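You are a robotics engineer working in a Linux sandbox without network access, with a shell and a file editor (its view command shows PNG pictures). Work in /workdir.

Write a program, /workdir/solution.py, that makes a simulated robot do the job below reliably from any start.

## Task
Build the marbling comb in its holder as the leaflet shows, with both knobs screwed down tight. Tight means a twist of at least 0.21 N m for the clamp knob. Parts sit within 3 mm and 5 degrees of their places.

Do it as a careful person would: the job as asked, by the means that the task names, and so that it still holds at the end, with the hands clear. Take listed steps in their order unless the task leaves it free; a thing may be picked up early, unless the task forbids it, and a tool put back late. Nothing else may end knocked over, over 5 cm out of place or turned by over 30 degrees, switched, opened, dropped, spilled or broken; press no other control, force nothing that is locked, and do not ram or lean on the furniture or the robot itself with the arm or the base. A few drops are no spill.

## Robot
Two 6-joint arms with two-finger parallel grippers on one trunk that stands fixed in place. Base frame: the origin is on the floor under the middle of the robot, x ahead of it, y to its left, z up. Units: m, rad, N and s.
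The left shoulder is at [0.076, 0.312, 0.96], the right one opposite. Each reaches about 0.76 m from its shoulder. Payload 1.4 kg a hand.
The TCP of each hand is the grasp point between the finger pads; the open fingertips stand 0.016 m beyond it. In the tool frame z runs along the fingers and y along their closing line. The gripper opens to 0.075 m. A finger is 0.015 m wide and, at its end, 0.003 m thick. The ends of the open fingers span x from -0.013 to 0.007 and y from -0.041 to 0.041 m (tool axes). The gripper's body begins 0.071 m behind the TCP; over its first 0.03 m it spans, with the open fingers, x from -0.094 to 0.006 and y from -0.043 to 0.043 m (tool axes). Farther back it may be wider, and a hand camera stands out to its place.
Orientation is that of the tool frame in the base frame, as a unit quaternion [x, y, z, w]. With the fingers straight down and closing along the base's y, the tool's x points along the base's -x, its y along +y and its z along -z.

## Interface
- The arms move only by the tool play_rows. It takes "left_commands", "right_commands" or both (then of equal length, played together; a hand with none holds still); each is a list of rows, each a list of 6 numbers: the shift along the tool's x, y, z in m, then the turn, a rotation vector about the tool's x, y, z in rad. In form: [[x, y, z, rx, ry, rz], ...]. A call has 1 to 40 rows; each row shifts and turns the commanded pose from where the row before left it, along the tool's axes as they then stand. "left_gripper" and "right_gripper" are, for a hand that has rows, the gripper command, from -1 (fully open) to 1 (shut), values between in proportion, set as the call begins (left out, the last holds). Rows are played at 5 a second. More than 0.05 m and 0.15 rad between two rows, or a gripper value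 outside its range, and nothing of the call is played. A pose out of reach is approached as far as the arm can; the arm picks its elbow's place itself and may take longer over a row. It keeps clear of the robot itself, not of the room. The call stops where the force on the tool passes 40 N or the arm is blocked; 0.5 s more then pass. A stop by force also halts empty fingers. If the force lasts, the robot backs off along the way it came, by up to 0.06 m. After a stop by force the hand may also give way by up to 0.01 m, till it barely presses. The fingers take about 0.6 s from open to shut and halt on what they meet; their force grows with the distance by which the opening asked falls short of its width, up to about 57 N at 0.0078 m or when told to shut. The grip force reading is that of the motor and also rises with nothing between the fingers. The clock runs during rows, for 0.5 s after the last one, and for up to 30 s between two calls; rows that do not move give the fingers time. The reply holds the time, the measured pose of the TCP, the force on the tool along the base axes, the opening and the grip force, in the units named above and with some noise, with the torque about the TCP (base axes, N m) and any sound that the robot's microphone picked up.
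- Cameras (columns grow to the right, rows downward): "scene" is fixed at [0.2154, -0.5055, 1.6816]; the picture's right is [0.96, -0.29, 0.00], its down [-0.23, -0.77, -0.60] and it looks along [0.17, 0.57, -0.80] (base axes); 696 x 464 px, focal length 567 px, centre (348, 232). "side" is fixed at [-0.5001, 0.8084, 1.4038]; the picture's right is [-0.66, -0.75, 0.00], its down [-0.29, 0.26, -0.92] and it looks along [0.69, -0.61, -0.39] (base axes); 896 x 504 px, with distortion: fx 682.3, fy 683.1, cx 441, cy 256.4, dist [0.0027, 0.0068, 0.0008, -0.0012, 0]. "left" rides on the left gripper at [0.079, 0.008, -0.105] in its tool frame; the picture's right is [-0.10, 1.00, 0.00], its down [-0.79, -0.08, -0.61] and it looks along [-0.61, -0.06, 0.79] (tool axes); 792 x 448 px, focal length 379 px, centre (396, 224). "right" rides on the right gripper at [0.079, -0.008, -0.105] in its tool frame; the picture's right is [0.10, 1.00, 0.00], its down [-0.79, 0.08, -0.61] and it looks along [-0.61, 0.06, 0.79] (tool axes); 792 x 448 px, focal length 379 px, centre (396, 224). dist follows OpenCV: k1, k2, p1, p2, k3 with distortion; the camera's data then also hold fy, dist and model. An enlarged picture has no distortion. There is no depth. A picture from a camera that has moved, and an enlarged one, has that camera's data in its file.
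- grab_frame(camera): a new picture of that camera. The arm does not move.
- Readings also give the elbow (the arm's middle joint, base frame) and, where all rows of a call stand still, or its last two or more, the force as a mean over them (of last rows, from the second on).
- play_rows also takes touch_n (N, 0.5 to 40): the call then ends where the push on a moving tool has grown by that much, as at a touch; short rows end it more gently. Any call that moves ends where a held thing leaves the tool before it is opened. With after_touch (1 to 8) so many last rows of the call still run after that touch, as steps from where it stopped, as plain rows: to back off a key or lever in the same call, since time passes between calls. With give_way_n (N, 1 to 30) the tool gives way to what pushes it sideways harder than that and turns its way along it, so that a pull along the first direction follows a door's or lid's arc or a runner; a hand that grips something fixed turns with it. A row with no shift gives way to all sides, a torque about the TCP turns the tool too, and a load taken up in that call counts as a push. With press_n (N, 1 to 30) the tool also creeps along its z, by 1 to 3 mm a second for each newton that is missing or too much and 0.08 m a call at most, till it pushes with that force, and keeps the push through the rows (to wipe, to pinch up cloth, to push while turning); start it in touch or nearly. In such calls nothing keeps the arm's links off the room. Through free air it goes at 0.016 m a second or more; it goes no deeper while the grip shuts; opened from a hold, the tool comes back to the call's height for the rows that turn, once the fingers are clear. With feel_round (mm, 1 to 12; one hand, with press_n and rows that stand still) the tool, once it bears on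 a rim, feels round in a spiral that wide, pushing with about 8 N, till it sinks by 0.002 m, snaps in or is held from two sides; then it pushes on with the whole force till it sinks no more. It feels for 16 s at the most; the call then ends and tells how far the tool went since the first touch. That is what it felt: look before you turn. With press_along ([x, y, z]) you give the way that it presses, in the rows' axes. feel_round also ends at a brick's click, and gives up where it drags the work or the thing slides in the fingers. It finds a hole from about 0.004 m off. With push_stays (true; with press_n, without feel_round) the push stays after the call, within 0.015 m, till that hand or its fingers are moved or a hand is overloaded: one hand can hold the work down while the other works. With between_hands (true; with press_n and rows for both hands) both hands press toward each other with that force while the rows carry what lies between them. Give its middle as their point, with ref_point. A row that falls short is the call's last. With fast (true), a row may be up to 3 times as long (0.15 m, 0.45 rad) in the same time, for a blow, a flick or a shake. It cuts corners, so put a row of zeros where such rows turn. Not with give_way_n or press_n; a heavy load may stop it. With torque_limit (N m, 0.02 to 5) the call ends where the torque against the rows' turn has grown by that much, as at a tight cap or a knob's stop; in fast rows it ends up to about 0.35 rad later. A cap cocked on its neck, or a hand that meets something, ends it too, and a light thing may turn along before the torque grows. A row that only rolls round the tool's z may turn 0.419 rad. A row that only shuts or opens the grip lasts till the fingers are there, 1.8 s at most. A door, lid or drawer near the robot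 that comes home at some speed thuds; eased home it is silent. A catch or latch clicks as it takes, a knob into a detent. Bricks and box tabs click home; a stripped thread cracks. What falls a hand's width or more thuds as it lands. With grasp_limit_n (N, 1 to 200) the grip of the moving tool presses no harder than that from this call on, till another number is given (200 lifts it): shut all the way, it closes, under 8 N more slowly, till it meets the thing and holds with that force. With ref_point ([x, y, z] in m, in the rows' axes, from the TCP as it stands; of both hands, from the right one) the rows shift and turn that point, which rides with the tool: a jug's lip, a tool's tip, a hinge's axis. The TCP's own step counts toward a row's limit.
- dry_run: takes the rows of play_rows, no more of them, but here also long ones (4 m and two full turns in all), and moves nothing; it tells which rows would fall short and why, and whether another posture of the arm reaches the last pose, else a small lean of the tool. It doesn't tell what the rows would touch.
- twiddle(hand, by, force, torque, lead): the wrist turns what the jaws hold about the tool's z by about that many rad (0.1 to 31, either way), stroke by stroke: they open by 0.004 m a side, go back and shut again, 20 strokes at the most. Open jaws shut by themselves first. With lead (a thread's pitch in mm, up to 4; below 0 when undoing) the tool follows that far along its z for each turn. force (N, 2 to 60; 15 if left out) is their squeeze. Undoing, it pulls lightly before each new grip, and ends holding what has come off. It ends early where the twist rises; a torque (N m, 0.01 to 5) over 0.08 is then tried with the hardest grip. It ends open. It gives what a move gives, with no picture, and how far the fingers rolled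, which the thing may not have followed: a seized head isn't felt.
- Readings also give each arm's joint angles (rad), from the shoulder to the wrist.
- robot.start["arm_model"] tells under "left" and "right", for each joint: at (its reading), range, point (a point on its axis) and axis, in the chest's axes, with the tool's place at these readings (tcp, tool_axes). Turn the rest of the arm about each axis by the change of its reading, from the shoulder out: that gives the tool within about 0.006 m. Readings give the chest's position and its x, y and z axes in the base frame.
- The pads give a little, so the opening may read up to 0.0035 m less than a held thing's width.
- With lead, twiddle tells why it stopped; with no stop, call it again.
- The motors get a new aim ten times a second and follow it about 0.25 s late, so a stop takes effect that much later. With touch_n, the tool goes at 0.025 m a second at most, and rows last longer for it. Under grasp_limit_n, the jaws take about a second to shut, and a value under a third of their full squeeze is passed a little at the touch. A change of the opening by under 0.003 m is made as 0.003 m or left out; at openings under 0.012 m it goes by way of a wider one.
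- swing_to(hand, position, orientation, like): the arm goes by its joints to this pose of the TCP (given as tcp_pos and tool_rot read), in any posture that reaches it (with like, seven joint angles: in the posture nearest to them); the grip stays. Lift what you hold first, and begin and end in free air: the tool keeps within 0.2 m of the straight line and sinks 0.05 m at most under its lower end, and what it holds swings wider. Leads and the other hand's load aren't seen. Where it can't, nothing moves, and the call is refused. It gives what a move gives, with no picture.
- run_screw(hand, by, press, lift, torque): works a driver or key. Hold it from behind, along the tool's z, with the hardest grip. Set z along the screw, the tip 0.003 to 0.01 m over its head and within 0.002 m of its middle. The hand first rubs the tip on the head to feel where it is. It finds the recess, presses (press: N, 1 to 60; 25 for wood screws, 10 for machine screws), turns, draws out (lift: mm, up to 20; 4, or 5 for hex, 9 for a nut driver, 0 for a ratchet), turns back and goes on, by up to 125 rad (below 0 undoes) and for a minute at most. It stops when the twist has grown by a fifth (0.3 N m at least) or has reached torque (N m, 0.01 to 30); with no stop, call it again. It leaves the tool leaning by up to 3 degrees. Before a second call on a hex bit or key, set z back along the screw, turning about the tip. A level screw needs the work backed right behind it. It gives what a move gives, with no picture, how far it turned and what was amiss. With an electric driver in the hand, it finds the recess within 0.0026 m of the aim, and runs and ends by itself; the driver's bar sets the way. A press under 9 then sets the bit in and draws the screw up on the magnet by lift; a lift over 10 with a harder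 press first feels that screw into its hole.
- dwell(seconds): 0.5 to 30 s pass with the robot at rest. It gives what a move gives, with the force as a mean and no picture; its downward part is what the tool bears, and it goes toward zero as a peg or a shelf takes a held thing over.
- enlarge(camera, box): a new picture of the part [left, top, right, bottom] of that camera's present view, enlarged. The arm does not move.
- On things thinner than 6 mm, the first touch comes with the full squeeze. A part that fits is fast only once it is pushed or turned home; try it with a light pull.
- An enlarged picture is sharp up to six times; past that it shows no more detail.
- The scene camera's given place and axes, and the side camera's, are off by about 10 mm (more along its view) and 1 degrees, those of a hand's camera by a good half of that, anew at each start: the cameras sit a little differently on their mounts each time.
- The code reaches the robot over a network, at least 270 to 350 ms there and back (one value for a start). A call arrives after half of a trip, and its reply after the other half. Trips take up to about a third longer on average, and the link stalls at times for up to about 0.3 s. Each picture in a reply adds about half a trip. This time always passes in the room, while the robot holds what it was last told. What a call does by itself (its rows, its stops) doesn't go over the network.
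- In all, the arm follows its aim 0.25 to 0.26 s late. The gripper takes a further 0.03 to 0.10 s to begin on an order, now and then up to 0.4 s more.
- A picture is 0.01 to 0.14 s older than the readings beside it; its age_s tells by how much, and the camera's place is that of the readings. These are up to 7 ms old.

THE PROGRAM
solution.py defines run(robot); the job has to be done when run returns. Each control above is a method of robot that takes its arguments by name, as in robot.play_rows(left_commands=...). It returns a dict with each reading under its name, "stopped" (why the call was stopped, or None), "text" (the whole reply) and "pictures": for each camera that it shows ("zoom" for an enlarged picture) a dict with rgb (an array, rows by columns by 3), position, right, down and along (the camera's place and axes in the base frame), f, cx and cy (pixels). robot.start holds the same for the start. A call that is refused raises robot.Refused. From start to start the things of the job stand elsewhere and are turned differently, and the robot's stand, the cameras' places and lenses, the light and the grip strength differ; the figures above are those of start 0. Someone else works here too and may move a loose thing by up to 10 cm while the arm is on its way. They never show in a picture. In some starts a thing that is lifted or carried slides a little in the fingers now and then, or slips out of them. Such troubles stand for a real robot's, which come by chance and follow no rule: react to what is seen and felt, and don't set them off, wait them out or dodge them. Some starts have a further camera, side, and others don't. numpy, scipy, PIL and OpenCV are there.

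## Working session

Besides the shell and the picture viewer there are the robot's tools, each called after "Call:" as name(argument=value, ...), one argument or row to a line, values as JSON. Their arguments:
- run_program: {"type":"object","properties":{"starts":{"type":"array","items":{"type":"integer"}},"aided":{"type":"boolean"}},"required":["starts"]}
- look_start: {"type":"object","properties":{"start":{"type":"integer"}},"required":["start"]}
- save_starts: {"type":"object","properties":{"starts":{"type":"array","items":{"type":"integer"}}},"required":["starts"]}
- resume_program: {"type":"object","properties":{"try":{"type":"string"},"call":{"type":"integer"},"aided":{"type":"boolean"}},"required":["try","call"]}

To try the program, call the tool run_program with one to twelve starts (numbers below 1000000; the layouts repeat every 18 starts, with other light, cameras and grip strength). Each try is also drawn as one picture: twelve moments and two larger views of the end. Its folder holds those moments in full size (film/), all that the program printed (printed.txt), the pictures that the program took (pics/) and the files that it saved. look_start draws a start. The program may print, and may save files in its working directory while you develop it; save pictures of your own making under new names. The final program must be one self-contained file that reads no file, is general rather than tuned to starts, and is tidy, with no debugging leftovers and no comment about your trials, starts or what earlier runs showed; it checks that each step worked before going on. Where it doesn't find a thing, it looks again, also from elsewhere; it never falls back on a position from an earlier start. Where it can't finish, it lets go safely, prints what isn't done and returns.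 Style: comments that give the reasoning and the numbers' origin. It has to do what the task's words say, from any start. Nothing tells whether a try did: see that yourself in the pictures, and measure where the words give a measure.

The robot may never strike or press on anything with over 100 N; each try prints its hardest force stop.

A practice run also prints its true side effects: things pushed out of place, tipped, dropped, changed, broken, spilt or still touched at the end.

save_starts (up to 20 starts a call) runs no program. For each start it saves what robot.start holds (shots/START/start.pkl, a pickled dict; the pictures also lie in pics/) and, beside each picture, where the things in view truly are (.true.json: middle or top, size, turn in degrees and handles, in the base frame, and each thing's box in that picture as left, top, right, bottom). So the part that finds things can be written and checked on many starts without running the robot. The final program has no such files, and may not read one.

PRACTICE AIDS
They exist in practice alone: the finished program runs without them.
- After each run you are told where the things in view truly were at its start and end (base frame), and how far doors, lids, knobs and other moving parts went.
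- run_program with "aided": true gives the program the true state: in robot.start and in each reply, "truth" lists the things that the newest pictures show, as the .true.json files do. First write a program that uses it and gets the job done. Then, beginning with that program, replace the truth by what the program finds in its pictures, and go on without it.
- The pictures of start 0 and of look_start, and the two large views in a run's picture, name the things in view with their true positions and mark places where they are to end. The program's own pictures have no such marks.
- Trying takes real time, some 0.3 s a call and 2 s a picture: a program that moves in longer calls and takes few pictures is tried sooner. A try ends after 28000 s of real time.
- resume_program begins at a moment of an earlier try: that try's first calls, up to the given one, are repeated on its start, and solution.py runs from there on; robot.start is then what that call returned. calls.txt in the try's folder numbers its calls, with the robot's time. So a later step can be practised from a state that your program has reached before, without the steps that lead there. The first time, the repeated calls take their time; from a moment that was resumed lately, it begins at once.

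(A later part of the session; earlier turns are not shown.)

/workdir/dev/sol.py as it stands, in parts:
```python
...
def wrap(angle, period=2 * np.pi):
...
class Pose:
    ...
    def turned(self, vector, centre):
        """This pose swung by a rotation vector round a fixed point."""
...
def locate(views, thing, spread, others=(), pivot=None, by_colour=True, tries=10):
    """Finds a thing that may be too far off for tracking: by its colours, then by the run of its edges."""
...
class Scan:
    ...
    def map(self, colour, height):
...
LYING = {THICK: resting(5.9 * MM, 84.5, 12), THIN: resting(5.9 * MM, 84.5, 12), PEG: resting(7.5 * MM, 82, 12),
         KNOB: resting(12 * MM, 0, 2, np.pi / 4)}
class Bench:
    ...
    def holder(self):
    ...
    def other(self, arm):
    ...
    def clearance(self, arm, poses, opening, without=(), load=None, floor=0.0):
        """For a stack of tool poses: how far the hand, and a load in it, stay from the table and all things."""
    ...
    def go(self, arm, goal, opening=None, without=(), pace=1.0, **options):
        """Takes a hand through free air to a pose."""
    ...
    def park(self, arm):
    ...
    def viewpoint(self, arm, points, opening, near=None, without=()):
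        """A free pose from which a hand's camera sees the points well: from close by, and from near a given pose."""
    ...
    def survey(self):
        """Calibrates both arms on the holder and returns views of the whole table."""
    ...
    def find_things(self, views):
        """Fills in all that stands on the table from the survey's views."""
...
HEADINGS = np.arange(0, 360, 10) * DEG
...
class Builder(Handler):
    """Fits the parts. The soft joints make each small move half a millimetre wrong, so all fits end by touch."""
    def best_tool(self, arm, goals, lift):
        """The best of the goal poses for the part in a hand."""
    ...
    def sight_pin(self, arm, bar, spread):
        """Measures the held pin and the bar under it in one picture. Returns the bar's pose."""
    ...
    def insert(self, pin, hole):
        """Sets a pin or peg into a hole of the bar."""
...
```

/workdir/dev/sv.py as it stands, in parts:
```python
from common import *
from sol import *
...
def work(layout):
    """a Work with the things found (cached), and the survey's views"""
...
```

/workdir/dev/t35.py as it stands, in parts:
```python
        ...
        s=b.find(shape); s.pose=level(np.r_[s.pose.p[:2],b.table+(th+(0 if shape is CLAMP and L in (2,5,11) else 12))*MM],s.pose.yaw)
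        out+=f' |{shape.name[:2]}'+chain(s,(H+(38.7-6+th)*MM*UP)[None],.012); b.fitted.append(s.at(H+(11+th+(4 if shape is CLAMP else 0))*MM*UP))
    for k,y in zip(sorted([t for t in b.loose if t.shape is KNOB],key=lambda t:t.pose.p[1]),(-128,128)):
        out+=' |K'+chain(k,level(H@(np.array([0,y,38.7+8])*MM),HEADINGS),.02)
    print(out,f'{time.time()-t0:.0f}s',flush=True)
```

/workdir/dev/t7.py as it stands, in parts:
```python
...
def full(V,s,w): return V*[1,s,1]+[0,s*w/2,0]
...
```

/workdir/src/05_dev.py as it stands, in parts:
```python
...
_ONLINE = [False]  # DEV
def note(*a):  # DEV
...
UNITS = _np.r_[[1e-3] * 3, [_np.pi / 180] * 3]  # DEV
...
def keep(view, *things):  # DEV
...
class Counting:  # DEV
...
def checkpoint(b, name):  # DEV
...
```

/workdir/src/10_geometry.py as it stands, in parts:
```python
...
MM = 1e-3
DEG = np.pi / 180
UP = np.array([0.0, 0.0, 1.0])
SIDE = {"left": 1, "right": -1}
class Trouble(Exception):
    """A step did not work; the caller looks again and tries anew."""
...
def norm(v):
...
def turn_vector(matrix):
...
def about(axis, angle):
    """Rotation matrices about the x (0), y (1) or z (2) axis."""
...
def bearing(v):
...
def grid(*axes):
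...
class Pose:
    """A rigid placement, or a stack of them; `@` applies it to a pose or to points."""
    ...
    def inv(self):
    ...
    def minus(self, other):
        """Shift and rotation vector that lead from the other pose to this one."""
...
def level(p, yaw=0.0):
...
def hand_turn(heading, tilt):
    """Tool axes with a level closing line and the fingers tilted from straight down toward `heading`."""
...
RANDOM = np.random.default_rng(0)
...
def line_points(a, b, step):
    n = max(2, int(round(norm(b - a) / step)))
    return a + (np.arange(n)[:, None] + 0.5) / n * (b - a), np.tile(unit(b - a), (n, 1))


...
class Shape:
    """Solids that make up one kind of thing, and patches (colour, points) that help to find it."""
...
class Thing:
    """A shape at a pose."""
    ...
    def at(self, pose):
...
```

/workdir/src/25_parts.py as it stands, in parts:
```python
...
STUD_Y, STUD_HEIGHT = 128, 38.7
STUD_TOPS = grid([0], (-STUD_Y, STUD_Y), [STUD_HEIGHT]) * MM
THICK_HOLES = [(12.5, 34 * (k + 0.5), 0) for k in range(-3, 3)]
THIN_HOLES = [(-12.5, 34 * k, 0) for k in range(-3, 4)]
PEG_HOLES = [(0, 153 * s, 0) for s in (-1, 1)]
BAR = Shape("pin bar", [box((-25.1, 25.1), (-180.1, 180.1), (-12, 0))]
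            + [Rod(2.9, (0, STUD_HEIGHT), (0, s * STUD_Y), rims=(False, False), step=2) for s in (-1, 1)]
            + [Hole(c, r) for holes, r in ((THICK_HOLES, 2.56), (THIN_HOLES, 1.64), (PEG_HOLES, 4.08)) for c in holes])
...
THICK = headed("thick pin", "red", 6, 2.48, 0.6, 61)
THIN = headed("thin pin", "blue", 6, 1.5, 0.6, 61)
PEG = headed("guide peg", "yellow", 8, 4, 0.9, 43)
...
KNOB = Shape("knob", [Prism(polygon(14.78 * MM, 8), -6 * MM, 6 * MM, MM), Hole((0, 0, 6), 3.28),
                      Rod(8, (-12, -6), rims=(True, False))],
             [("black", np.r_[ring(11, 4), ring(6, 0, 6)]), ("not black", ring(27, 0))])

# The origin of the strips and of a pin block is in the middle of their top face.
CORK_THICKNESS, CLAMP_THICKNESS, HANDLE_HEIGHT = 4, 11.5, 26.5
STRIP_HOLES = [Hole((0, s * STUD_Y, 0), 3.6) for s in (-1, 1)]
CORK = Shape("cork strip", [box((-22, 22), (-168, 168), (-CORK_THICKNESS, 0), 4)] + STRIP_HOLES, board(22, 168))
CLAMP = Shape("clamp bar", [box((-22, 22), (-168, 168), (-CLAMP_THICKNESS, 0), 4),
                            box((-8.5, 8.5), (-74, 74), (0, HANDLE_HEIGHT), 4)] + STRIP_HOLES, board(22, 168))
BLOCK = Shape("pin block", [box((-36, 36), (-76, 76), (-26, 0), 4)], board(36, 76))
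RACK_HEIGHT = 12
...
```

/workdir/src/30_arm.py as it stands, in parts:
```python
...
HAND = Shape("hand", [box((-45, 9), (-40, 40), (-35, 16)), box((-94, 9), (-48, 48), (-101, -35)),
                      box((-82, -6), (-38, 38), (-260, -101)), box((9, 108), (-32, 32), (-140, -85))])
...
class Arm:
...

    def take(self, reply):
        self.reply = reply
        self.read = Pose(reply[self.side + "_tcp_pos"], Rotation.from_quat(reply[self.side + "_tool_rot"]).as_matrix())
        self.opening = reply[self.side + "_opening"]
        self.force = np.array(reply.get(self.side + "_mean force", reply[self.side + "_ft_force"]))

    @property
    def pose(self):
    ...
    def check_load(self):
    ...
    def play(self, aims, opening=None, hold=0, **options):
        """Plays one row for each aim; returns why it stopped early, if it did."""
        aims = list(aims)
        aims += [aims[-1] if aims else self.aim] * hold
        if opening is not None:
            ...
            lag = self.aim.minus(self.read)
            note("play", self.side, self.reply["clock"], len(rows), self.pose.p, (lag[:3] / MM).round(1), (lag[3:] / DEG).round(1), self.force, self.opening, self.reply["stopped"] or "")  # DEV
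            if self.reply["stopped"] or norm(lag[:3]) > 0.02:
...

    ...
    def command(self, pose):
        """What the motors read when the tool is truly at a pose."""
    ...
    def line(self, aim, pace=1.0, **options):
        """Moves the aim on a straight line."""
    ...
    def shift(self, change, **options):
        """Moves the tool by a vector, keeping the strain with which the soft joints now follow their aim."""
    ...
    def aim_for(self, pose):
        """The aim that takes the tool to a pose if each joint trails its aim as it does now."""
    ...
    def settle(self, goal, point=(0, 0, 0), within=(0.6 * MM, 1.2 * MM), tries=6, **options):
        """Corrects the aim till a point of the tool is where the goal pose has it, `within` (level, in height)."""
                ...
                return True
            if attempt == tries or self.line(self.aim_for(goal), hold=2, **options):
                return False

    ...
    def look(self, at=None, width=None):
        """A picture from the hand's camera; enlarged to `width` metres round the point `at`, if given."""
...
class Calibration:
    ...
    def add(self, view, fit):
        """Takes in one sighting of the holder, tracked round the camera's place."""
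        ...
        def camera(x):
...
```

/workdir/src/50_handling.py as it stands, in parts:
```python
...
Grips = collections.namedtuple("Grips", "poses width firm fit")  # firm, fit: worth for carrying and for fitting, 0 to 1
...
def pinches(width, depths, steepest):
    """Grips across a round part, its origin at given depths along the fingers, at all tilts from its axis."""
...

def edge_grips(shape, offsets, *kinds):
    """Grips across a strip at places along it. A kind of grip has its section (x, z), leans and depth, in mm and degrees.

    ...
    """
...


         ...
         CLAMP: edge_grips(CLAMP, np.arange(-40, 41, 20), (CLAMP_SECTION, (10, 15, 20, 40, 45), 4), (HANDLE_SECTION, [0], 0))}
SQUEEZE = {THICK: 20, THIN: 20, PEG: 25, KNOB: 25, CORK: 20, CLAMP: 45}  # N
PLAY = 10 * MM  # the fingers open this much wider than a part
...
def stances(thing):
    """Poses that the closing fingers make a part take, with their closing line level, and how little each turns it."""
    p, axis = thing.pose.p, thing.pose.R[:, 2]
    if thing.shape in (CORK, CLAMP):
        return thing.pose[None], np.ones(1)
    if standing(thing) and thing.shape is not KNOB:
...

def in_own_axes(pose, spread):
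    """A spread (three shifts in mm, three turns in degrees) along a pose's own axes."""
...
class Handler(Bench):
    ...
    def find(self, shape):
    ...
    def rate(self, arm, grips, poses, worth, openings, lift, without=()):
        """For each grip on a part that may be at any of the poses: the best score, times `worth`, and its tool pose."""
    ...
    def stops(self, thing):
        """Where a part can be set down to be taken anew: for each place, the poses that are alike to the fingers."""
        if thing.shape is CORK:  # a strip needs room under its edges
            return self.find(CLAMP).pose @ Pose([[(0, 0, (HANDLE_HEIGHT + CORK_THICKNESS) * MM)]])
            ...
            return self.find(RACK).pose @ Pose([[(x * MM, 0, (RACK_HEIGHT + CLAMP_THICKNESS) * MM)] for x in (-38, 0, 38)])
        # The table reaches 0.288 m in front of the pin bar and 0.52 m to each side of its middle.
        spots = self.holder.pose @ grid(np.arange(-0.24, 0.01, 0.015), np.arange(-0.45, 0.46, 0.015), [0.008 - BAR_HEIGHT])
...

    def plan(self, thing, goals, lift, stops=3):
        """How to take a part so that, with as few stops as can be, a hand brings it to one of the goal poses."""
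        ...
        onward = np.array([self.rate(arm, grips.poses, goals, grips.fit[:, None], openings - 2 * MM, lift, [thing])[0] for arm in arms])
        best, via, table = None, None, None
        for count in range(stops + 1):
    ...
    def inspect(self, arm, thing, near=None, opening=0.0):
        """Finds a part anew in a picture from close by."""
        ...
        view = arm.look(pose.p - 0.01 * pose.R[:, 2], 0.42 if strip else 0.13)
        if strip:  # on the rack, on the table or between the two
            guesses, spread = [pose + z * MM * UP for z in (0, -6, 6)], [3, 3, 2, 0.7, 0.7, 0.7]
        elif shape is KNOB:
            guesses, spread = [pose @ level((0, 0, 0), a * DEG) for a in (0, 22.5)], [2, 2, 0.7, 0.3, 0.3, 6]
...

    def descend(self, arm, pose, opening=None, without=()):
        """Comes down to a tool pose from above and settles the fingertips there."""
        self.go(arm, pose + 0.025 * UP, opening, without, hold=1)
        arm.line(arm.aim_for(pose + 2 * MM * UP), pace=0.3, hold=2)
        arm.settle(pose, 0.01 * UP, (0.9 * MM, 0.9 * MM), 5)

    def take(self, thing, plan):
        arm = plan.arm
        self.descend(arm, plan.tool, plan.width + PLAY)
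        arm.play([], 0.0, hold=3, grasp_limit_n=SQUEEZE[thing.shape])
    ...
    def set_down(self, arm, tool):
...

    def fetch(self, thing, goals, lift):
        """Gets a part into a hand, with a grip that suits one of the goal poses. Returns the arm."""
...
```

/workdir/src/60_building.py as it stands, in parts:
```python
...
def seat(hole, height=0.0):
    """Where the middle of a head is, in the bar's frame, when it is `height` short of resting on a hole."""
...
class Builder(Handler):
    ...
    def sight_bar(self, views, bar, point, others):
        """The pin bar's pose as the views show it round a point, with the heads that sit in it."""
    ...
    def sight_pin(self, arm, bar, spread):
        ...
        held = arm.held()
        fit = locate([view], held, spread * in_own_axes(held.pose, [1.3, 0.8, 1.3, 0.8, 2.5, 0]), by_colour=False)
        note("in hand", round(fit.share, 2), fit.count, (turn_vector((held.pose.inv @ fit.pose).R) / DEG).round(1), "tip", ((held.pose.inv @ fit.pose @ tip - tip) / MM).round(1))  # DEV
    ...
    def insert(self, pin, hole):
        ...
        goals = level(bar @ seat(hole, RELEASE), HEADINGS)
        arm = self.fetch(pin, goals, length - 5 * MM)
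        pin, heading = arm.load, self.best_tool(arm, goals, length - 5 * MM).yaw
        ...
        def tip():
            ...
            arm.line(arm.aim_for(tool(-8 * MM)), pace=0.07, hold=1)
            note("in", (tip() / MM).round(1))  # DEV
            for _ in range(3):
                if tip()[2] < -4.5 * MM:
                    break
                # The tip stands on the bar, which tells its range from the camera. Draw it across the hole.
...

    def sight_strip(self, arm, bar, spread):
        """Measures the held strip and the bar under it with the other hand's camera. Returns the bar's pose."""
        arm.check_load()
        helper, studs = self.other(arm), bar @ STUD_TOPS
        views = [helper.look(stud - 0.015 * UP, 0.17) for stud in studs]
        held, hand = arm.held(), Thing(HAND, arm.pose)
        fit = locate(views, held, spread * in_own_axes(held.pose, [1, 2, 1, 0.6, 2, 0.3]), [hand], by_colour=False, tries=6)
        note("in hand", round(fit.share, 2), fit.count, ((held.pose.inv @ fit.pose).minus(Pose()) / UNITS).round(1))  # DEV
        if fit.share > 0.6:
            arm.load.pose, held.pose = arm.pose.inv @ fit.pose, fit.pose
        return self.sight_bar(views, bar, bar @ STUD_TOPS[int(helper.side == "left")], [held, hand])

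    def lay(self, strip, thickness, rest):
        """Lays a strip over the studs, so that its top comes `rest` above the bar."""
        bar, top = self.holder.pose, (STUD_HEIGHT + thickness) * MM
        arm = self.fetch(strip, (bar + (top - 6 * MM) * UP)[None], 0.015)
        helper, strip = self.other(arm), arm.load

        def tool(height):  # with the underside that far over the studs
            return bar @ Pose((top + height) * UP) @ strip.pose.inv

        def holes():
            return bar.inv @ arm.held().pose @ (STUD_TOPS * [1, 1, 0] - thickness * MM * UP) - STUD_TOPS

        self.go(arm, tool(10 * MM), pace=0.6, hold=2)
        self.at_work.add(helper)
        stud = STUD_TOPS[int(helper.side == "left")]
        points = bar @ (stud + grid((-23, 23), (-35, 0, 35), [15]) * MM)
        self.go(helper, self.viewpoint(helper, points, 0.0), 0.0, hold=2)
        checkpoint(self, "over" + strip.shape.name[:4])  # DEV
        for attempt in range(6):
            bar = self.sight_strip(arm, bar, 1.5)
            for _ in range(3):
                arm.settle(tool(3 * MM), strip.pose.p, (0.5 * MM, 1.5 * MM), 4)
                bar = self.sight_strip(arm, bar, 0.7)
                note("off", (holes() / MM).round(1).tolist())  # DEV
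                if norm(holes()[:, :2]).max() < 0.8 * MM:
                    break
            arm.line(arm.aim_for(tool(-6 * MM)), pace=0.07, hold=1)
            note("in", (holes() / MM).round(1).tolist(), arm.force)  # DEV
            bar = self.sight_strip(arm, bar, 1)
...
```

View /workdir/v/k.png

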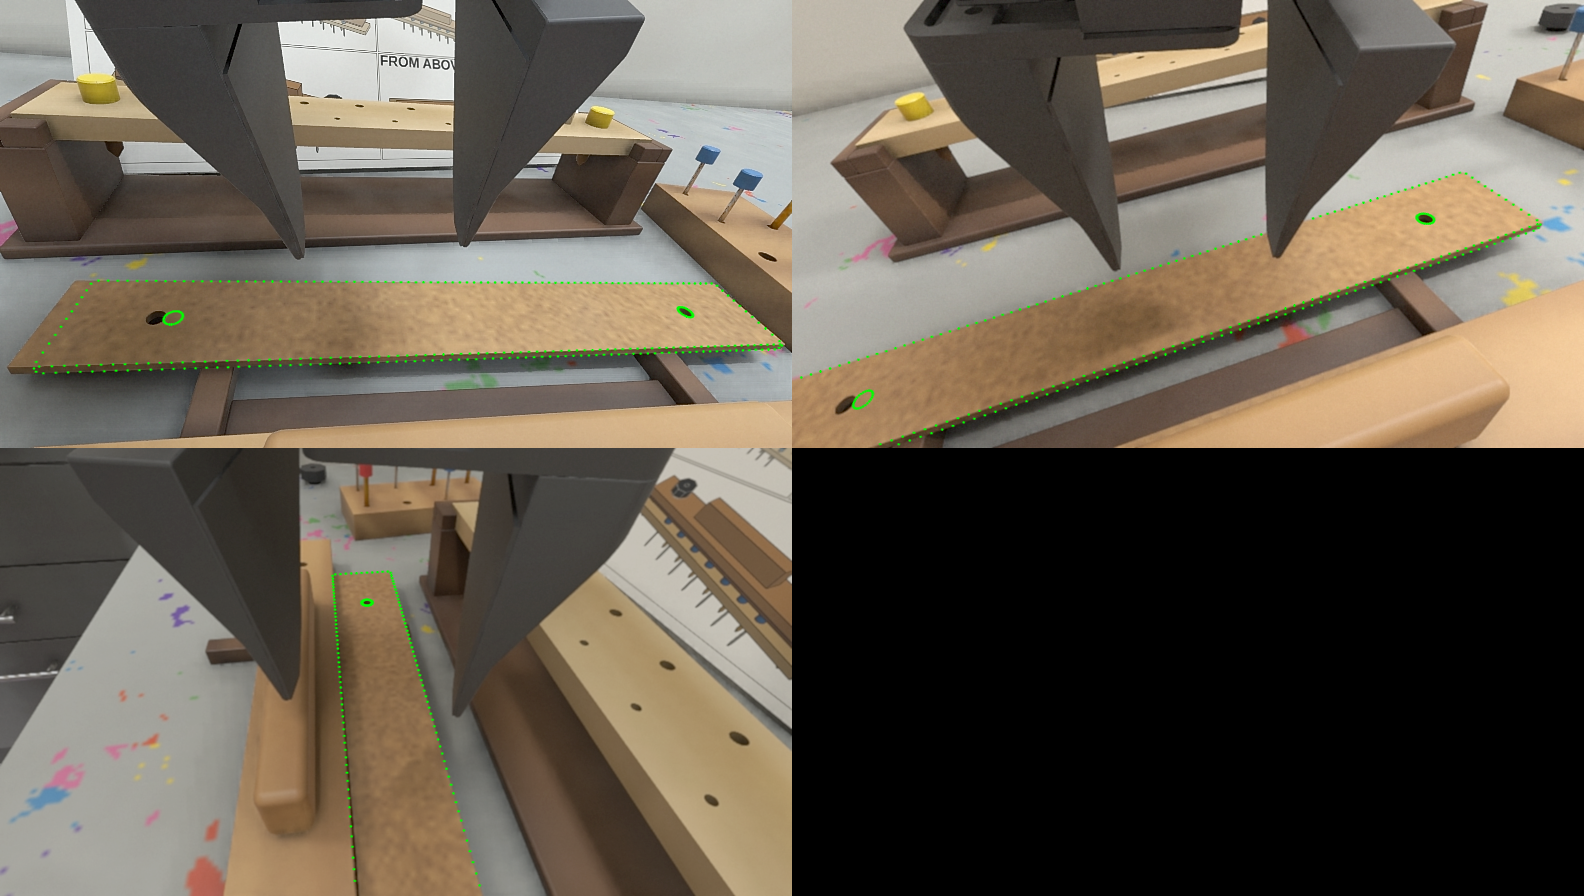

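```bash
cd /workdir && python - <<'E'
import re
def sub(f,a,b,n=1):
    s=open(f).read(); assert s.count(a)>=1,(f,a); open(f,'w').write(s.replace(a,b) if n==0 else s.replace(a,b,n))
def between(f,a,b,new):
    s=open(f).read(); i=s.index(a); j=s.index(b,i) if b else len(s); open(f,'w').write(s[:i]+new+s[j:])
open('dev/ed.py','w').write('''def sub(f,a,b,n=1):
    f='/workdir/src/'+f; s=open(f).read(); assert s.count(a)>=1,(f,a); open(f,'w').write(s.replace(a,b) if n==0 else s.replace(a,b,n))
def between(f,a,b,new):
    f='/workdir/src/'+f; s=open(f).read(); i=s.index(a); j=s.index(b,i) if b else len(s); open(f,'w').write(s[:i]+new+s[j:])
''')
sub('src/10_geometry.py',"n = max(2, int(round(norm(b - a) / step)))","n = int(np.clip(round(norm(b - a) / step), 2, 60))  # long edges must not outvote the short ones")
sub('src/25_parts.py',"(-CORK_THICKNESS, 0), 4)]","(-CORK_THICKNESS, 0), 1.2)]")
sub('src/25_parts.py',"(-CLAMP_THICKNESS, 0), 4),","(-CLAMP_THICKNESS, 0), 1.5),")
sub('src/25_parts.py',"BLOCK = Shape(","THICKNESS = {CORK: CORK_THICKNESS * MM, CLAMP: CLAMP_THICKNESS * MM}\nBLOCK = Shape(")
between('src/50_handling.py',"def edge_grips(","SQUEEZE =",'''def edge_grips(width, offsets, heights):
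    """Grips from above across a strip, at places along it, with the fingers' leading corner at given heights."""
    along, heading, tilt, z = grid(offsets, (-90, 90), np.arange(-10, 41, 10), heights).T
    R, corner = hand_turn(heading * DEG, tilt * DEG), np.outer(np.clip(tilt / 20, -1, 1), [6, 0, 0]) + 15.3 * UP
    poses = Pose((np.c_[0 * z, along, z] - (R @ corner[..., None])[..., 0]) * MM, R).inv
    firm = 1 - 0.3 * (along / offsets[-1]) ** 2 - 0.3 * (tilt * DEG) ** 2 - 0.04 * (z - heights[0])
    return Grips(poses, np.full(len(z), width * MM), firm, firm)


def face_grips(underside, top):
    """Grips on a strip from its near side, with a level hand and one finger above the other."""
    along, heading, roll = grid((-30, 0, 30), np.arange(-50, 51, 10), (-90, 90)).T
    R = hand_turn(heading * DEG, 90 * DEG) @ about(2, roll * DEG)
    poses = Pose((np.outer(along, [0, 1, 0]) + [-6, 0, (underside + top) / 2]) * MM, R).inv
    fit = 1 - 0.1 * (along / 30) ** 2 - 0.3 * (heading * DEG) ** 2
    return Grips(poses, np.full(len(fit), (top - underside) * MM), fit, fit)


GRIPS = {THICK: pinches(12, (7, 10.5, 14), 25), THIN: pinches(12, (7, 10.5, 14), 25), PEG: pinches(16, (7, 10, 12.5), 25),
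         KNOB: pinches(29.6, (7, 11), 25),
         CORK: edge_grips(44, np.arange(-140, 141, 20), (-10, -3.3)),  # the second is for a cork on the bare table
         CLAMP: edge_grips(17, np.arange(-60, 61, 20), (4, 10))}
FACE_GRIPS = {CORK: face_grips(-CORK_THICKNESS, 0), CLAMP: face_grips(-CLAMP_THICKNESS, HANDLE_HEIGHT)}
''')
sub('src/50_handling.py',"CORK: 20, CLAMP: 45}","CORK: 25, CLAMP: 50}")
sub('src/50_handling.py',"""    if thing.shape in (CORK, CLAMP):
        return thing.pose[None], np.ones(1)""","""    if thing.shape in (CORK, CLAMP):  # within 5 degrees, the pads right it
        return thing.pose @ Pose(R=about(1, np.array([0, -4]) * DEG)), np.array([1, 0.8])""")
between('src/50_handling.py',"        if thing.shape is CORK:  # a strip needs","        # The table reaches","")
between('src/50_handling.py',"    def plan(","        best, via",'''    def fitting(self, thing, goals, lift):
        """For each arm and grip: how well it brings a part to one of the goal poses."""
        grips = GRIPS[thing.shape]
        return np.array([self.rate(arm, grips.poses, goals, grips.fit[:, None], grips.width + PLAY - 2 * MM, lift, [thing])[0]
                         for arm in self.arms.values()])

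    def plan(self, thing, onward):
        """How to take a part so that, with as few stops as can be, it ends in an arm and grip that `onward` scores well."""
        grips, arms, stops = GRIPS[thing.shape], list(self.arms.values()), 3 * (thing.shape in LYING)
        openings, (poses, worth) = grips.width + PLAY, stances(thing)
''')
between('src/50_handling.py',"        if strip:  # on the rack","        elif shape is KNOB",'''        if strip:  # on the rack, on the table, or propped on something
            heights = self.table + THICKNESS[shape] + np.array([RACK_HEIGHT * MM, 0])
            guesses = [level(np.r_[pose.p[:2], z], pose.yaw) for z in sorted(heights, key=lambda z: abs(z - pose.p[2]))] + [pose]
            spread = [3, 4, 0.7, 0.4, 1.5, 0.7]
''')
between('src/50_handling.py',"    def descend(","    def take(",'''    def descend(self, arm, pose, opening=None, without=()):
        """Comes down to a tool pose from above and settles the fingertips there."""
        self.go(arm, pose + 0.025 * UP, opening, without, hold=1)
        arm.line(arm.aim_for(pose + 2 * MM * UP), pace=0.3, hold=2)
        arm.settle(pose, 0.01 * UP, (0.9 * MM, 0.9 * MM), 5)
        if norm(arm.pose.p - pose.p) > 4 * MM:
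            raise Trouble(f"something is in the way of the {arm.side} hand")

''')
between('src/50_handling.py',"    def fetch(",None,'''    def fetch(self, thing, onward):
        """Gets a part into a hand, in a way that `onward` scores well. Returns the arm."""
        for _ in range(5):
            plan = self.plan(thing, onward)
            nearest = min(self.arms.values(), key=lambda arm: norm(thing.pose.p - arm.base))
            self.inspect(plan.arm, thing, plan.tool, plan.width + PLAY) if plan else self.inspect(nearest, thing)
            plan = self.plan(thing, onward)
            if plan is None:
                raise Trouble(f"a {thing.shape.name} is out of reach")
            note("PLAN", thing.shape.name, plan.arm.side, round(plan.score, 2), plan.grip.inv.p / MM, (turn_vector(plan.grip.R) / DEG).round(), plan.stop and plan.stop.p)  # DEV
            self.take(thing, plan)
            if plan.stop is None:
                return plan.arm
            thing = self.set_down(plan.arm, plan.stop)
        raise Trouble(f"a {thing.shape.name} does not stay as it is set down")

    def meeting(self, giver, holds, grip):
        """A pose in the air where a strip that one hand `holds` can be taken by the other with a grip."""
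        taker = self.other(giver)
        x, y, z, yaw = RANDOM.uniform([0.3, -0.25, 0.9, -0.8], [0.55, 0.25, 1.03, 0.8], (6000, 4)).T
        places, back = level(np.c_[x, y, z], yaw), Pose(-0.05 * UP)
        leeway = np.min([arm.leeway(places @ own.inv @ step) for arm, own in ((giver, holds), (taker, grip)) for step in (Pose(), back)], 0)
        best = np.argsort(-leeway)[:100]
        best = best[leeway[best] > 0.05]
        for arm, own in ((giver, holds), (taker, grip)):
            best = best[self.clearance(arm, places[best] @ own.inv, 0.07) > 0.025]
        if not len(best):
            raise Trouble("the hands find no place to meet")
        note("meeting", places.p[best[0]], round(yaw[best[0]] / DEG), leeway[best[0]].round(2))  # DEV
        return places[best[0]]

    def hand_over(self, giver, grip, width):
        """Passes a strip to the other hand, which takes it with a grip. Returns that arm."""
        taker, strip, back = self.other(giver), giver.load, Pose(-0.05 * UP)
        self.go(giver, self.meeting(giver, strip.pose, grip) @ strip.pose.inv, pace=0.7, hold=2)
        giver.check_load()
        tool = giver.held().pose @ grip.inv
        self.at_work.add(taker)
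        self.go(taker, tool @ back, width + 0.028, hold=1)
        taker.line(taker.aim_for(tool), pace=0.4, hold=2)
        taker.settle(tool, within=(1.5 * MM, 1.5 * MM), tries=2)
        taker.play([], 0.0, hold=3, grasp_limit_n=SQUEEZE[CLAMP])
        note("passed", round(width / MM, 1), round(taker.opening / MM, 1))  # DEV
        if abs(taker.opening - width + 1.2 * MM) > 3 * MM:
            taker.line(taker.aim @ back, opening=width + 0.028, pace=0.3)
            raise Trouble(f"the {taker.side} hand missed the {strip.shape.name}")
        taker.load, taker.width, giver.load = strip.at(grip), taker.opening, None
        giver.play([], giver.width + 0.016, hold=3)
        giver.line(giver.aim @ back, pace=0.5)
        self.park(giver)
        return taker
''')
sub('src/30_arm.py',"""            if attempt == tries or self.line(self.aim_for(goal), hold=2, **options):""","""            aim = self.aim_for(goal)
            blocked = norm(aim.p - self.read.p) > 14 * MM and attempt > 0  # some 7 N, more than the joints' friction
            if attempt == tries or blocked or self.line(aim, hold=2, **options):""")
sub('src/60_building.py',"arm = self.fetch(pin, goals, length - 5 * MM)","arm = self.fetch(pin, self.fitting(pin, goals, length - 5 * MM))")
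sub('src/60_building.py',"[1.3, 0.8, 1.3, 0.8, 2.5, 0]), by_colour=False)","[1.3, 0.8, 1.3, 0.8, 2.5, 0]), [Thing(BAR, bar + -2.5 * MM * UP)], by_colour=False)")
sub('src/60_building.py',"""            note("in", (tip() / MM).round(1))  # DEV
""","""            note("in", (tip() / MM).round(1))  # DEV
            if -4.5 * MM < tip()[2] < -2.5 * MM:  # the point rubs on the rim
                arm.line(arm.aim + -4 * MM * UP, pace=0.07, hold=1)
""")
between('src/60_building.py',"    def sight_strip(",None,'''    def sight_strip(self, arm, bar, spread):
        """Measures the held strip and the bar under it with the other hand's camera. Returns the bar's pose."""
        arm.check_load()
        helper = self.other(arm)
        views = [helper.look(stud - 0.012 * UP, 0.17) for stud in bar @ STUD_TOPS]
        held, hand = arm.held(), Thing(HAND, arm.pose)
        fit = locate(views, held, spread * in_own_axes(held.pose, [1.5, 1.5, 0.7, 0.4, 0.7, 0.7]), [hand], by_colour=False, tries=6)
        note("in hand", round(fit.share, 2), fit.count, ((held.pose.inv @ fit.pose).minus(Pose()) / UNITS).round(1))  # DEV
        if fit.share > 0.6:
            arm.load.pose, held.pose = arm.pose.inv @ fit.pose, fit.pose
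        return self.sight_bar(views, bar, bar.p, [held, hand])

    def fetch_strip(self, strip, goal):
        """Gets a strip into a hand that can bring it to the goal. Returns the arm.

        No arm reaches the holder with a hand that points down, as it must to take a strip off the rack.
        So the other hand takes it over, by its faces and at least 65 mm further along.
        """
        edges, faces = GRIPS[strip.shape], FACE_GRIPS[strip.shape]
        scores = {arm: self.rate(self.other(arm), faces.poses, goal[None], faces.fit[:, None], faces.width + PLAY, 0.015, [strip])[0]
                  for arm in self.arms.values()}

        def pairs(giver, holds):
            apart = SIDE[giver.side] * (holds.inv.p[..., 1, None] - faces.poses.inv.p[:, 1])
            return scores[giver] * (apart > 65 * MM)

        giver = self.fetch(strip, np.array([pairs(arm, edges.poses).max(1) * edges.firm for arm in scores]))
        best = pairs(giver, giver.load.pose).argmax()
        note("face", faces.poses.inv.p[best] / MM, round(bearing(faces.poses.inv.R[best][:, 2]) / DEG), faces.poses.inv.R[best][2, 1].round(), scores[giver][best].round(2))  # DEV
        return self.hand_over(giver, faces.poses[best], faces.width[best])

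    def lay(self, strip, rest):
        """Lays a strip over the studs, so that its top comes `rest` above the bar."""
        bar, thickness = self.holder.pose, THICKNESS[strip.shape]
        top = STUD_HEIGHT * MM + thickness
        arm = self.fetch_strip(strip, bar + (top - 7 * MM) * UP)
        helper, strip = self.other(arm), arm.load

        def tool(height):  # with the underside that far over the studs
            return bar @ Pose((top + height) * UP) @ strip.pose.inv

        def holes():
            return bar.inv @ arm.held().pose @ (STUD_TOPS * [1, 1, 0] - thickness * UP) - STUD_TOPS

        self.go(arm, tool(10 * MM), pace=0.6, hold=2)
        self.at_work.add(helper)
        points = bar @ (STUD_TOPS[:, None] + np.array([(-4, 0, -15), (0, 0, 23), (-22, 40, 23), (22, -40, 23)]) * MM).reshape(-1, 3)
        self.go(helper, self.viewpoint(helper, points, 0.0), 0.0, hold=2)
        checkpoint(self, "over" + strip.shape.name[:4])  # DEV
        for attempt in range(6):
            bar = self.sight_strip(arm, bar, 1.5)
            for _ in range(3):
                arm.settle(tool(3 * MM), strip.pose.p, (0.5 * MM, 1.5 * MM), 4)
                bar = self.sight_strip(arm, bar, 0.7)
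                note("off", (holes() / MM).round(1).tolist())  # DEV
                if norm(holes()[:, :2]).max() < 0.8 * MM:
                    break
            arm.line(arm.aim_for(tool(-7 * MM)), pace=0.07, hold=1)
            note("in", (holes() / MM).round(1).tolist(), arm.force)  # DEV
            bar = self.sight_strip(arm, bar, 1)
            note("seen", (holes() / MM).round(1).tolist())  # DEV
            for _ in range(2):
                if holes()[:, 2].max() < -3.5 * MM:
                    break
                angles = np.arange(1, 40) * np.pi / 4
                arm.play([arm.aim + 3.5 * MM * np.sin(a / 10) * np.array([np.cos(a), np.sin(a), 0]) for a in angles], hold=1)
                bar = self.sight_strip(arm, bar, 1)
                note("scrubbed", (holes() / MM).round(1).tolist(), arm.force)  # DEV
            if holes()[:, 2].max() < -3.5 * MM:
                break
            arm.line(arm.command(tool(8 * MM)), pace=0.2, hold=2)
        else:
            raise Trouble(f"the {strip.shape.name} does not go over the studs")
        arm.play([], arm.width + PLAY, hold=4)
        arm.load = None
        arm.line(arm.aim @ Pose(-0.05 * UP), pace=0.3, hold=1)
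        self.fitted.append(strip.at(self.holder.pose + rest * MM * UP))
        views = [helper.look(stud - 0.012 * UP, 0.17) for stud in bar @ STUD_TOPS]
        fit = locate(views, self.fitted[-1], [MM, MM, 3 * MM, 0.5 * DEG, 2 * DEG, 0.2 * DEG], by_colour=False, tries=3)
        note("laid", round(fit.share, 2), fit.count, (fit.pose.minus(self.fitted[-1].pose) / UNITS).round(1))  # DEV
        for view in views:  # DEV
            keep(view, strip.at(fit.pose))  # DEV
        self.park(helper)
''')
E
python build.py lib; cd dev; cat t33.py | head -20; cat > t37.py <<'E'
from sv import *
def par(g): T=g.inv; return f'y{T.p[1]/MM:.0f} z{T.p[2]/MM:.0f} h{bearing(T.R[:,2]-T.R[:,0]*.01)/DEG:.0f} t{np.arccos(-T.R[2,2])/DEG:.0f}'
for L in map(int,sys.argv[1:]):
    b,V=work(L); t0=time.time(); H=b.holder.pose; out=f'{L}'
    b.loose=[t for t in b.loose if t.shape not in (THICK,THIN,PEG)]
    for shape,holes in ((THICK,THICK_HOLES),(THIN,THIN_HOLES),(PEG,PEG_HOLES)): b.fitted+=[Thing(shape,H@Pose(seat(h))) for h in holes]
    def fetch(t,onward):
        global out
        p=b.plan(t,onward)
        if p is None: raise Trouble('none')
        out+=f' {p.arm.side[0]}{p.score:.2f} {par(p.grip)}'; p.arm.load=t.at(p.grip); return p.arm
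    def hand_over(giver,grip,width):
        global out
        out+=' > '+par(grip); m=b.meeting(giver,giver.load.pose,grip); out+=f' lw{min(giver.leeway(m@giver.load.pose.inv),b.other(giver).leeway(m@grip.inv)):.2f}'; giver.load=None
    b.fetch,b.hand_over=fetch,hand_over
    for shape,th in ((CORK,4),(CLAMP,11.5)):
        s=b.find(shape); s.pose=level(np.r_[s.pose.p[:2],b.table+(th+(0 if shape is CLAMP and L in (2,5,11) else 12))*MM],s.pose.yaw)
        out+=f' |{shape.name[:2]}'
        try: b.fetch_strip(s,H+(38.7-7+th)*MM*UP)
        except Trouble as e: out+=' '+str(e)
        b.loose.remove(s); b.fitted.append(s.at(H+(11+th+(4 if shape is CLAMP else 0))*MM*UP))
    print(out,f'{time.time()-t0:.0f}s',flush=True)
E
sed -i 's/^from common import \*/from common import *\nimport sys,time/' sv.py
(OMP_NUM_THREADS=1 python t37.py 0 1 2 3 4 5 6 7 8 > o1.txt 2>&1 &  OMP_NUM_THREADS=1 python t37.py 9 10 11 12 13 14 15 16 17 > o2.txt 2>&1; wait); cat o1.txt o2.txt
```

```text
from t32 import *
def par(g): T=g.inv; return f'y{T.p[1]/MM:.0f} lean{np.arcsin(abs(g.R[1,2]))/DEG:.0f} tilt{np.arcsin(T.R[1,2])/DEG:.0f}{"c" if T.R[2,0]>.01 else ""}'
if __name__=='__main__':
  for L in map(int,sys.argv[1:]):
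    b,V=work(L); H=b.holder.pose
    b.loose=[t for t in b.loose if t.shape not in (THICK,THIN,PEG)]
    for shape,holes in ((THICK,THICK_HOLES),(THIN,THIN_HOLES),(PEG,PEG_HOLES)): b.fitted+=[Thing(shape,H@Pose(seat(h))) for h in holes]
    out=f'{L} x{H.p[0]:.2f}'
    for shape,th in ((CORK,4),(CLAMP,11.5)):
        s=[t for t in b.loose if t.shape is shape][0]; G=GRIPS[shape]; goal=H+(38.7-6+th)*MM*UP
        f=track(V,s,[2*MM,2*MM,8*MM,.3*DEG,.3*DEG,DEG],(8,6,4,3,2),[b.holder],s.pose.p); f2=track(V,s.at(s.pose+-.012*UP),[2*MM,2*MM,3*MM,.3*DEG,.3*DEG,DEG],(6,4,3,2),[b.holder],s.pose.p); f=max(f,f2,key=lambda f:f.share)
        s.pose=f.pose; p=b.plan(s,goal[None],.012,0)
        out+=f' | {shape.name[:4]} z{(f.pose.p[2]-b.table)/MM-th:.0f} '+('NONE' if p is None else f'{p.arm.side[0]} {p.score:.2f} {par(p.grip)}')
        if p is None or p.score<.3:
            for arm in b.arms.values():
                sc=b.rate(arm,G.poses,goal[None],G.fit[:,None],G.width.max()+.008,.012,[s])[0]; out+=f' [{arm.side[0]} {sc.max():.2f} {par(G.poses[sc.argmax()])}]'
        b.loose.remove(s); b.fitted.append(s.at(H+(11+th)*MM*UP))
    print(out,flush=True)
0 |co l0.69 y120 z5 h90 t0 > y0 z-2 h-9 t90 lw0.28 |cl r0.57 y-40 z19 h90 t0 > y30 z7 h-1 t90 lw0.40 1s
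1 |co l0.76 y120 z5 h90 t0 > y-0 z-2 h9 t90 lw0.34 |cl l0.67 y40 z19 h-90 t0 > y-30 z8 h-1 t90 lw0.27 1s
2 |co r0.74 y-120 z5 h-90 t0 > y0 z-2 h-11 t90 lw0.38 |cl r0.52 y-60 z20 h90 t10 > y30 z7 h-1 t90 lw0.38 1s
3 |co l0.75 y120 z5 h90 t0 > y-0 z-2 h-1 t90 lw0.35 |cl l0.66 y40 z19 h-90 t0 > y-30 z7 h1 t90 lw0.44 1s
4 |co r0.66 y-140 z6 h90 t10 > y0 z-2 h-11 t90 lw0.40 |cl r0.65 y-40 z19 h90 t0 > y30 z7 h-1 t90 lw0.44 1s
5 |co r0.66 y-140 z5 h90 t0 > y-0 z-2 h-1 t90 lw0.43 |cl r0.63 y-40 z19 h90 t0 > y30 z7 h-1 t90 lw0.43 1s
6 |co l0.68 y140 z5 h-90 t0 > y-0 z-2 h11 t90 lw0.43 |cl l0.66 y40 z19 h-90 t0 > y-30 z7 h1 t90 lw0.37 1s
7 |co l0.68 y120 z5 h90 t0 > y-0 z-2 h1 t90 lw0.35 |cl l0.65 y40 z19 h-90 t0 > y-30 z7 h1 t90 lw0.41 1s
8 |co l0.68 y140 z5 h-90 t0 > y-0 z-2 h9 t90 lw0.34 |cl l0.66 y40 z19 h-90 t0 > y-30 z8 h-1 t90 lw0.29 1s
9 |co l0.76 y120 z5 h90 t0 > y-0 z-2 h9 t90 lw0.35 |cl r0.67 y-40 z20 h90 t10 > y30 z7 h-1 t90 lw0.43 1s
10 |co r0.54 y-140 z6 h90 t10 > y0 z-2 h-9 t90 lw0.36 |cl r0.67 y-40 z19 h-90 t0 > y30 z8 h1 t90 lw0.27 1s
11 |co r0.66 y-140 z5 h90 t0 > y0 z-2 h-11 t90 lw0.35 |cl r0.64 y-40 z19 h90 t0 > y30 z7 h-1 t90 lw0.37 1s
12 |co r0.76 y-120 z5 h-90 t0 > y0 z-2 h-9 t90 lw0.48 |cl r0.67 y-40 z19 h90 t0 > y30 z8 h1 t90 lw0.32 1s
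13 |co r0.71 y-120 z5 h-90 t0 > y0 z-2 h-9 t90 lw0.35 |cl r0.67 y-40 z19 h90 t0 > y30 z8 h1 t90 lw0.30 1s
14 |co r0.76 y-120 z5 h-90 t0 > y0 z-2 h-9 t90 lw0.24 |cl l0.68 y40 z19 h-90 t0 > y-30 z7 h1 t90 lw0.42 1s
15 |co r0.68 y-140 z5 h90 t0 > y0 z-2 h-11 t90 lw0.38 |cl l0.67 y40 z19 h-90 t0 > y-30 z7 h1 t90 lw0.43 1s
16 |co r0.68 y-140 z5 h90 t0 > y0 z-2 h-11 t90 lw0.47 |cl r0.67 y-40 z19 h90 t0 > y30 z7 h-1 t90 lw0.40 1s
17 |co l0.68 y140 z5 h-90 t0 > y-0 z-2 h11 t90 lw0.48 |cl l0.67 y40 z19 h-90 t0 > y-30 z7 h1 t90 lw0.37 1s
```

```bash
cd /workdir && sed -i 's/(-10, -3.3)),/(-8.5, -3.3)),/' src/50_handling.py && python build.py lib && cd dev && cat > t38.py <<'E'
from sv import *
for L in map(int,sys.argv[1:]):
    b,V=work(L); H=b.holder.pose; out=f'{L} x{H.p[0]:.2f}'
    b.loose=[t for t in b.loose if t.shape not in (THICK,THIN,PEG,CORK,CLAMP,KNOB)]
    b.fitted+=[Thing(CLAMP,H+26.5*MM*UP)]
    for k,arm in enumerate((b.arms['right'],b.arms['left'])):
        out+=' |'; c=H@(STUD_TOPS[k]+0*MM*UP)
        for tilt in (30,40,50,60,70,80):
            grip=Pose(7*MM*UP,hand_turn(0,tilt*DEG).T); hs=np.arange(-150,151,5); T=level(c,hs*DEG+bearing(c-arm.base))@grip.inv
            ok=np.minimum(arm.leeway(T),arm.leeway(T+.012*UP))>.05
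            if ok.any(): ok[ok]=b.clearance(arm,T[ok],.04)>3*MM
            runs=[list(g) for v,g in itertools.groupby(range(len(hs)),lambda i:ok[i]) if v]; r=max(runs,key=len) if runs else None
            out+=f' {tilt}:'+(f'{hs[r[0]]}..{hs[r[-1]]}' if r else '-')
    print(out)
E
OMP_NUM_THREADS=1 python t38.py 0 2 4 5 7 9 10 12 15
```

```text
0 x0.57 | 30:- 40:- 50:- 60:-60..-50 70:-60..70 80:-60..15 | 30:15..15 40:- 50:-30..-30 60:30..45 70:-70..50 80:-70..50
2 x0.57 | 30:-25..-25 40:- 50:-45..-45 60:60..65 70:-45..75 80:-45..30 | 30:25..25 40:- 50:-10..-10 60:-50..-45 70:-65..60 80:-55..60
4 x0.56 | 30:15..15 40:- 50:- 60:55..65 70:-45..75 80:-45..35 | 30:- 40:- 50:-10..-10 60:-50..-45 70:-70..60 80:-70..60
5 x0.56 | 30:- 40:- 50:- 60:10..15 70:-50..75 80:-50..5 | 30:-5..-5 40:- 50:-15..-15 60:-55..-50 70:-70..55 80:0..55
7 x0.57 | 30:- 40:- 50:-15..-15 60:5..10 70:-55..70 80:-55..5 | 30:15..15 40:- 50:-20..-20 60:-60..-55 70:-70..50 80:-70..50
9 x0.64 | 30:- 40:- 50:- 60:-50..-35 70:-55..55 80:-60..5 | 30:-5..-5 40:- 50:45..45 60:20..40 70:-65..45 80:-65..45
10 x0.67 | 30:- 40:- 50:-45..-45 60:-40..-25 70:-45..60 80:-45..65 | 30:- 40:- 50:- 60:-10..-5 70:-45..45 80:-50..50
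12 x0.67 | 30:- 40:- 50:-45..-45 60:-40..-25 70:-45..60 80:-45..65 | 30:- 40:- 50:- 60:20..20 70:-40..40 80:-50..50
15 x0.62 | 30:-15..-15 40:- 50:-50..-50 60:-45..-30 70:-50..65 80:-50..65 | 30:- 40:- 50:55..55 60:35..50 70:-65..55 80:-10..55
```

```bash
cd /workdir && python - <<'E'
import sys; sys.path.insert(0,'dev')
from ed import *
sub('25_parts.py',"\n# The origin of the strips","KNOB.tip = -12 * MM * UP\n\n# The origin of the strips")
sub('30_arm.py','''        self.force = np.array(reply.get(self.side + "_mean force", reply[self.side + "_ft_force"]))''','''        self.force = np.array(reply.get(self.side + "_mean force", reply[self.side + "_ft_force"]))
        self.torque = np.array(reply[self.side + "_torque"])''')
sub('30_arm.py','''self.force, self.opening, self.reply["stopped"] or "")''','''self.force, self.torque, self.opening, self.reply[self.side + "_grip_force"], self.reply["stopped"] or "", *[l for l in self.reply["text"].splitlines() if "sound" in l.lower() or "hear" in l.lower()])''')
E
cat > dev/e11.py <<'E'
def knob_on(b,knob,k):
    bar=b.holder.pose; top=STUD_TOPS[k]
    goals=level(bar@(top+9*MM*UP),HEADINGS)
    onward=b.fitting(knob,goals,0.015); onward[k]=0   # arms are left, right; studs right, left
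    arm=b.fetch(knob,onward); knob=arm.load; heading=b.best_tool(arm,goals,0.015).yaw
    def tool(h): return bar@level(top+(12*MM+h)*UP,heading-bar.yaw)@knob.pose.inv
    def tip(): return bar.inv@arm.held().pose@KNOB.tip-top
    b.go(arm,tool(8*MM),hold=2); checkpoint(b,f'overknob{k}')
    bar=b.sight_pin(arm,bar,1)
    for _ in range(3):
        arm.settle(tool(2.5*MM),knob.pose@KNOB.tip,(0.4*MM,1.5*MM),5); bar=b.sight_pin(arm,bar,0.7); note('off',(tip()/MM).round(1))
        if norm(tip()[:2])<0.6*MM: break
    arm.line(arm.aim_for(tool(-8*MM)),pace=0.07,hold=2); note('in',(tip()/MM).round(1),arm.force)
    bar=b.sight_pin(arm,bar,0.7); note('seen',(tip()/MM).round(1))
    angles=np.arange(1,40)*np.pi/4
    arm.play([arm.aim+3*MM*np.sin(a/10)*np.array([np.cos(a),np.sin(a),0]) for a in angles],hold=2); note('scrubbed',(tip()/MM).round(1),arm.force)
    bar=b.sight_pin(arm,bar,0.7); note('seen',(tip()/MM).round(1))
    a0=arm.aim
    for d in ((4,0),(-4,0),(0,4),(0,-4),(0,0)):
        arm.line(a0+np.r_[d,0]*MM,pace=0.1,hold=2); note('wiggle',d,(tip()/MM).round(1),arm.force)
    checkpoint(b,f'onknob{k}')
    c=bar@top; hs=-np.arange(0,61,5)*DEG; T=arm.pose.turned(hs[:,None]*UP,c); ok=np.cumprod(arm.leeway(T)>0.05)>0
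    ok[ok]=np.cumprod(b.clearance(arm,T[ok],0.04)>2*MM)>0
    if ok.sum()>1: arm.play([arm.aim_for(t) for t in T[ok]],hold=2)
    note('turned',ok.sum()*5-5,(tip()/MM).round(1),arm.force,arm.torque)
    knob=arm.held(); arm.play([],0.042,hold=3); arm.load=None
    def see():
        view=arm.look(knob.pose.p,0.15)
        fits=[locate([view],knob.at(level(bar@(top*[1,1,0])+(bar.inv@knob.pose.p)[2]*UP,knob.pose.yaw+a*DEG)),[MM,MM,2*MM,DEG,DEG,6*DEG],by_colour=False,tries=4) for a in (0,22.5)]
        fit=max(fits,key=lambda f:f.score); knob.pose=fit.pose; B=b.sight_bar([view],bar,c,[knob])
        note('knob',round(fit.share,2),((B.inv@knob.pose@KNOB.tip-top)/MM).round(1),round(wrap(knob.pose.yaw,np.pi/4)/DEG,1),(knob.pose.R[:2,2]/DEG).round(1))
    see()
    best=None
    for tilt in (45,55,65,75):
        grip=Pose(7*MM*UP,hand_turn(0,tilt*DEG).T); hs=np.arange(-90,91,5)*DEG+bearing(c-arm.base); T=level(c+3*MM*UP,hs)@grip.inv
        ok=np.minimum(arm.leeway(T),arm.leeway(T+.012*UP))>.05
        if ok.any(): ok[ok]=b.clearance(arm,T[ok],.042)>2*MM
        for v,g in itertools.groupby(range(len(hs)),lambda i:ok[i]):
            g=list(g)
            if v and (best is None or len(g)>best[0]+2): best=len(g),tilt,grip,hs[g[0]],hs[g[-1]]
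    n,tilt,grip,lo,hi=best; note('arc',tilt,round(lo/DEG),round(hi/DEG))
    first=hi-(hi-knob.pose.yaw)%(np.pi/4); span=min(2,int((first-lo)/(np.pi/4)))*np.pi/4
    def at(h,dz=0): return level(np.r_[c[:2],knob.pose.p[2]+3*MM+dz],h)@grip.inv
    arm.shift(0.03*UP,pace=0.4); b.descend(arm,at(first),0.042); checkpoint(b,f'stroke{k}')
    for i in range(12):
        hs=np.linspace(first,first-span,int(span/0.13)+2)
        arm.play([],0.0,hold=3,grasp_limit_n=10); note('grip',round(arm.opening/MM,1))
        arm.play([arm.command(at(h,-2*MM)) for h in hs],hold=2); e=arm.pose.minus(at(hs[-1]))/UNITS
        note('stroke',i,round(span/DEG),e.round(1),round(arm.opening/MM,1),arm.force,arm.torque)
        arm.play([arm.aim]*4+[arm.command(at(h)) for h in hs[::-1]],0.042,hold=2)
        if i%2: see()
def run(robot):
    _ONLINE[0]=True
    b=Builder(Counting(robot)); views=b.survey(); b.find_things(views); checkpoint(b,'survey')
    try:
        for peg,hole in zip(sorted([t for t in b.loose if t.shape is PEG],key=lambda t:t.pose.p[1]),PEG_HOLES): b.insert(peg,hole)
        checkpoint(b,'pegs')
        b.lay(b.find(CORK),15); checkpoint(b,'cork')
        b.lay(b.find(CLAMP),26.5); checkpoint(b,'clamp')
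        knob=min([t for t in b.loose if t.shape is KNOB],key=lambda t:min(norm(t.pose.p-a.base) for a in b.arms.values()))
        knob_on(b,knob,int(knob.pose.p[1]>0))
    except Trouble as t:
        print(t); note('TROUBLE',t)
E
python build.py dev/e11.py && python -c "import solution"
```

```text
(no output)
```

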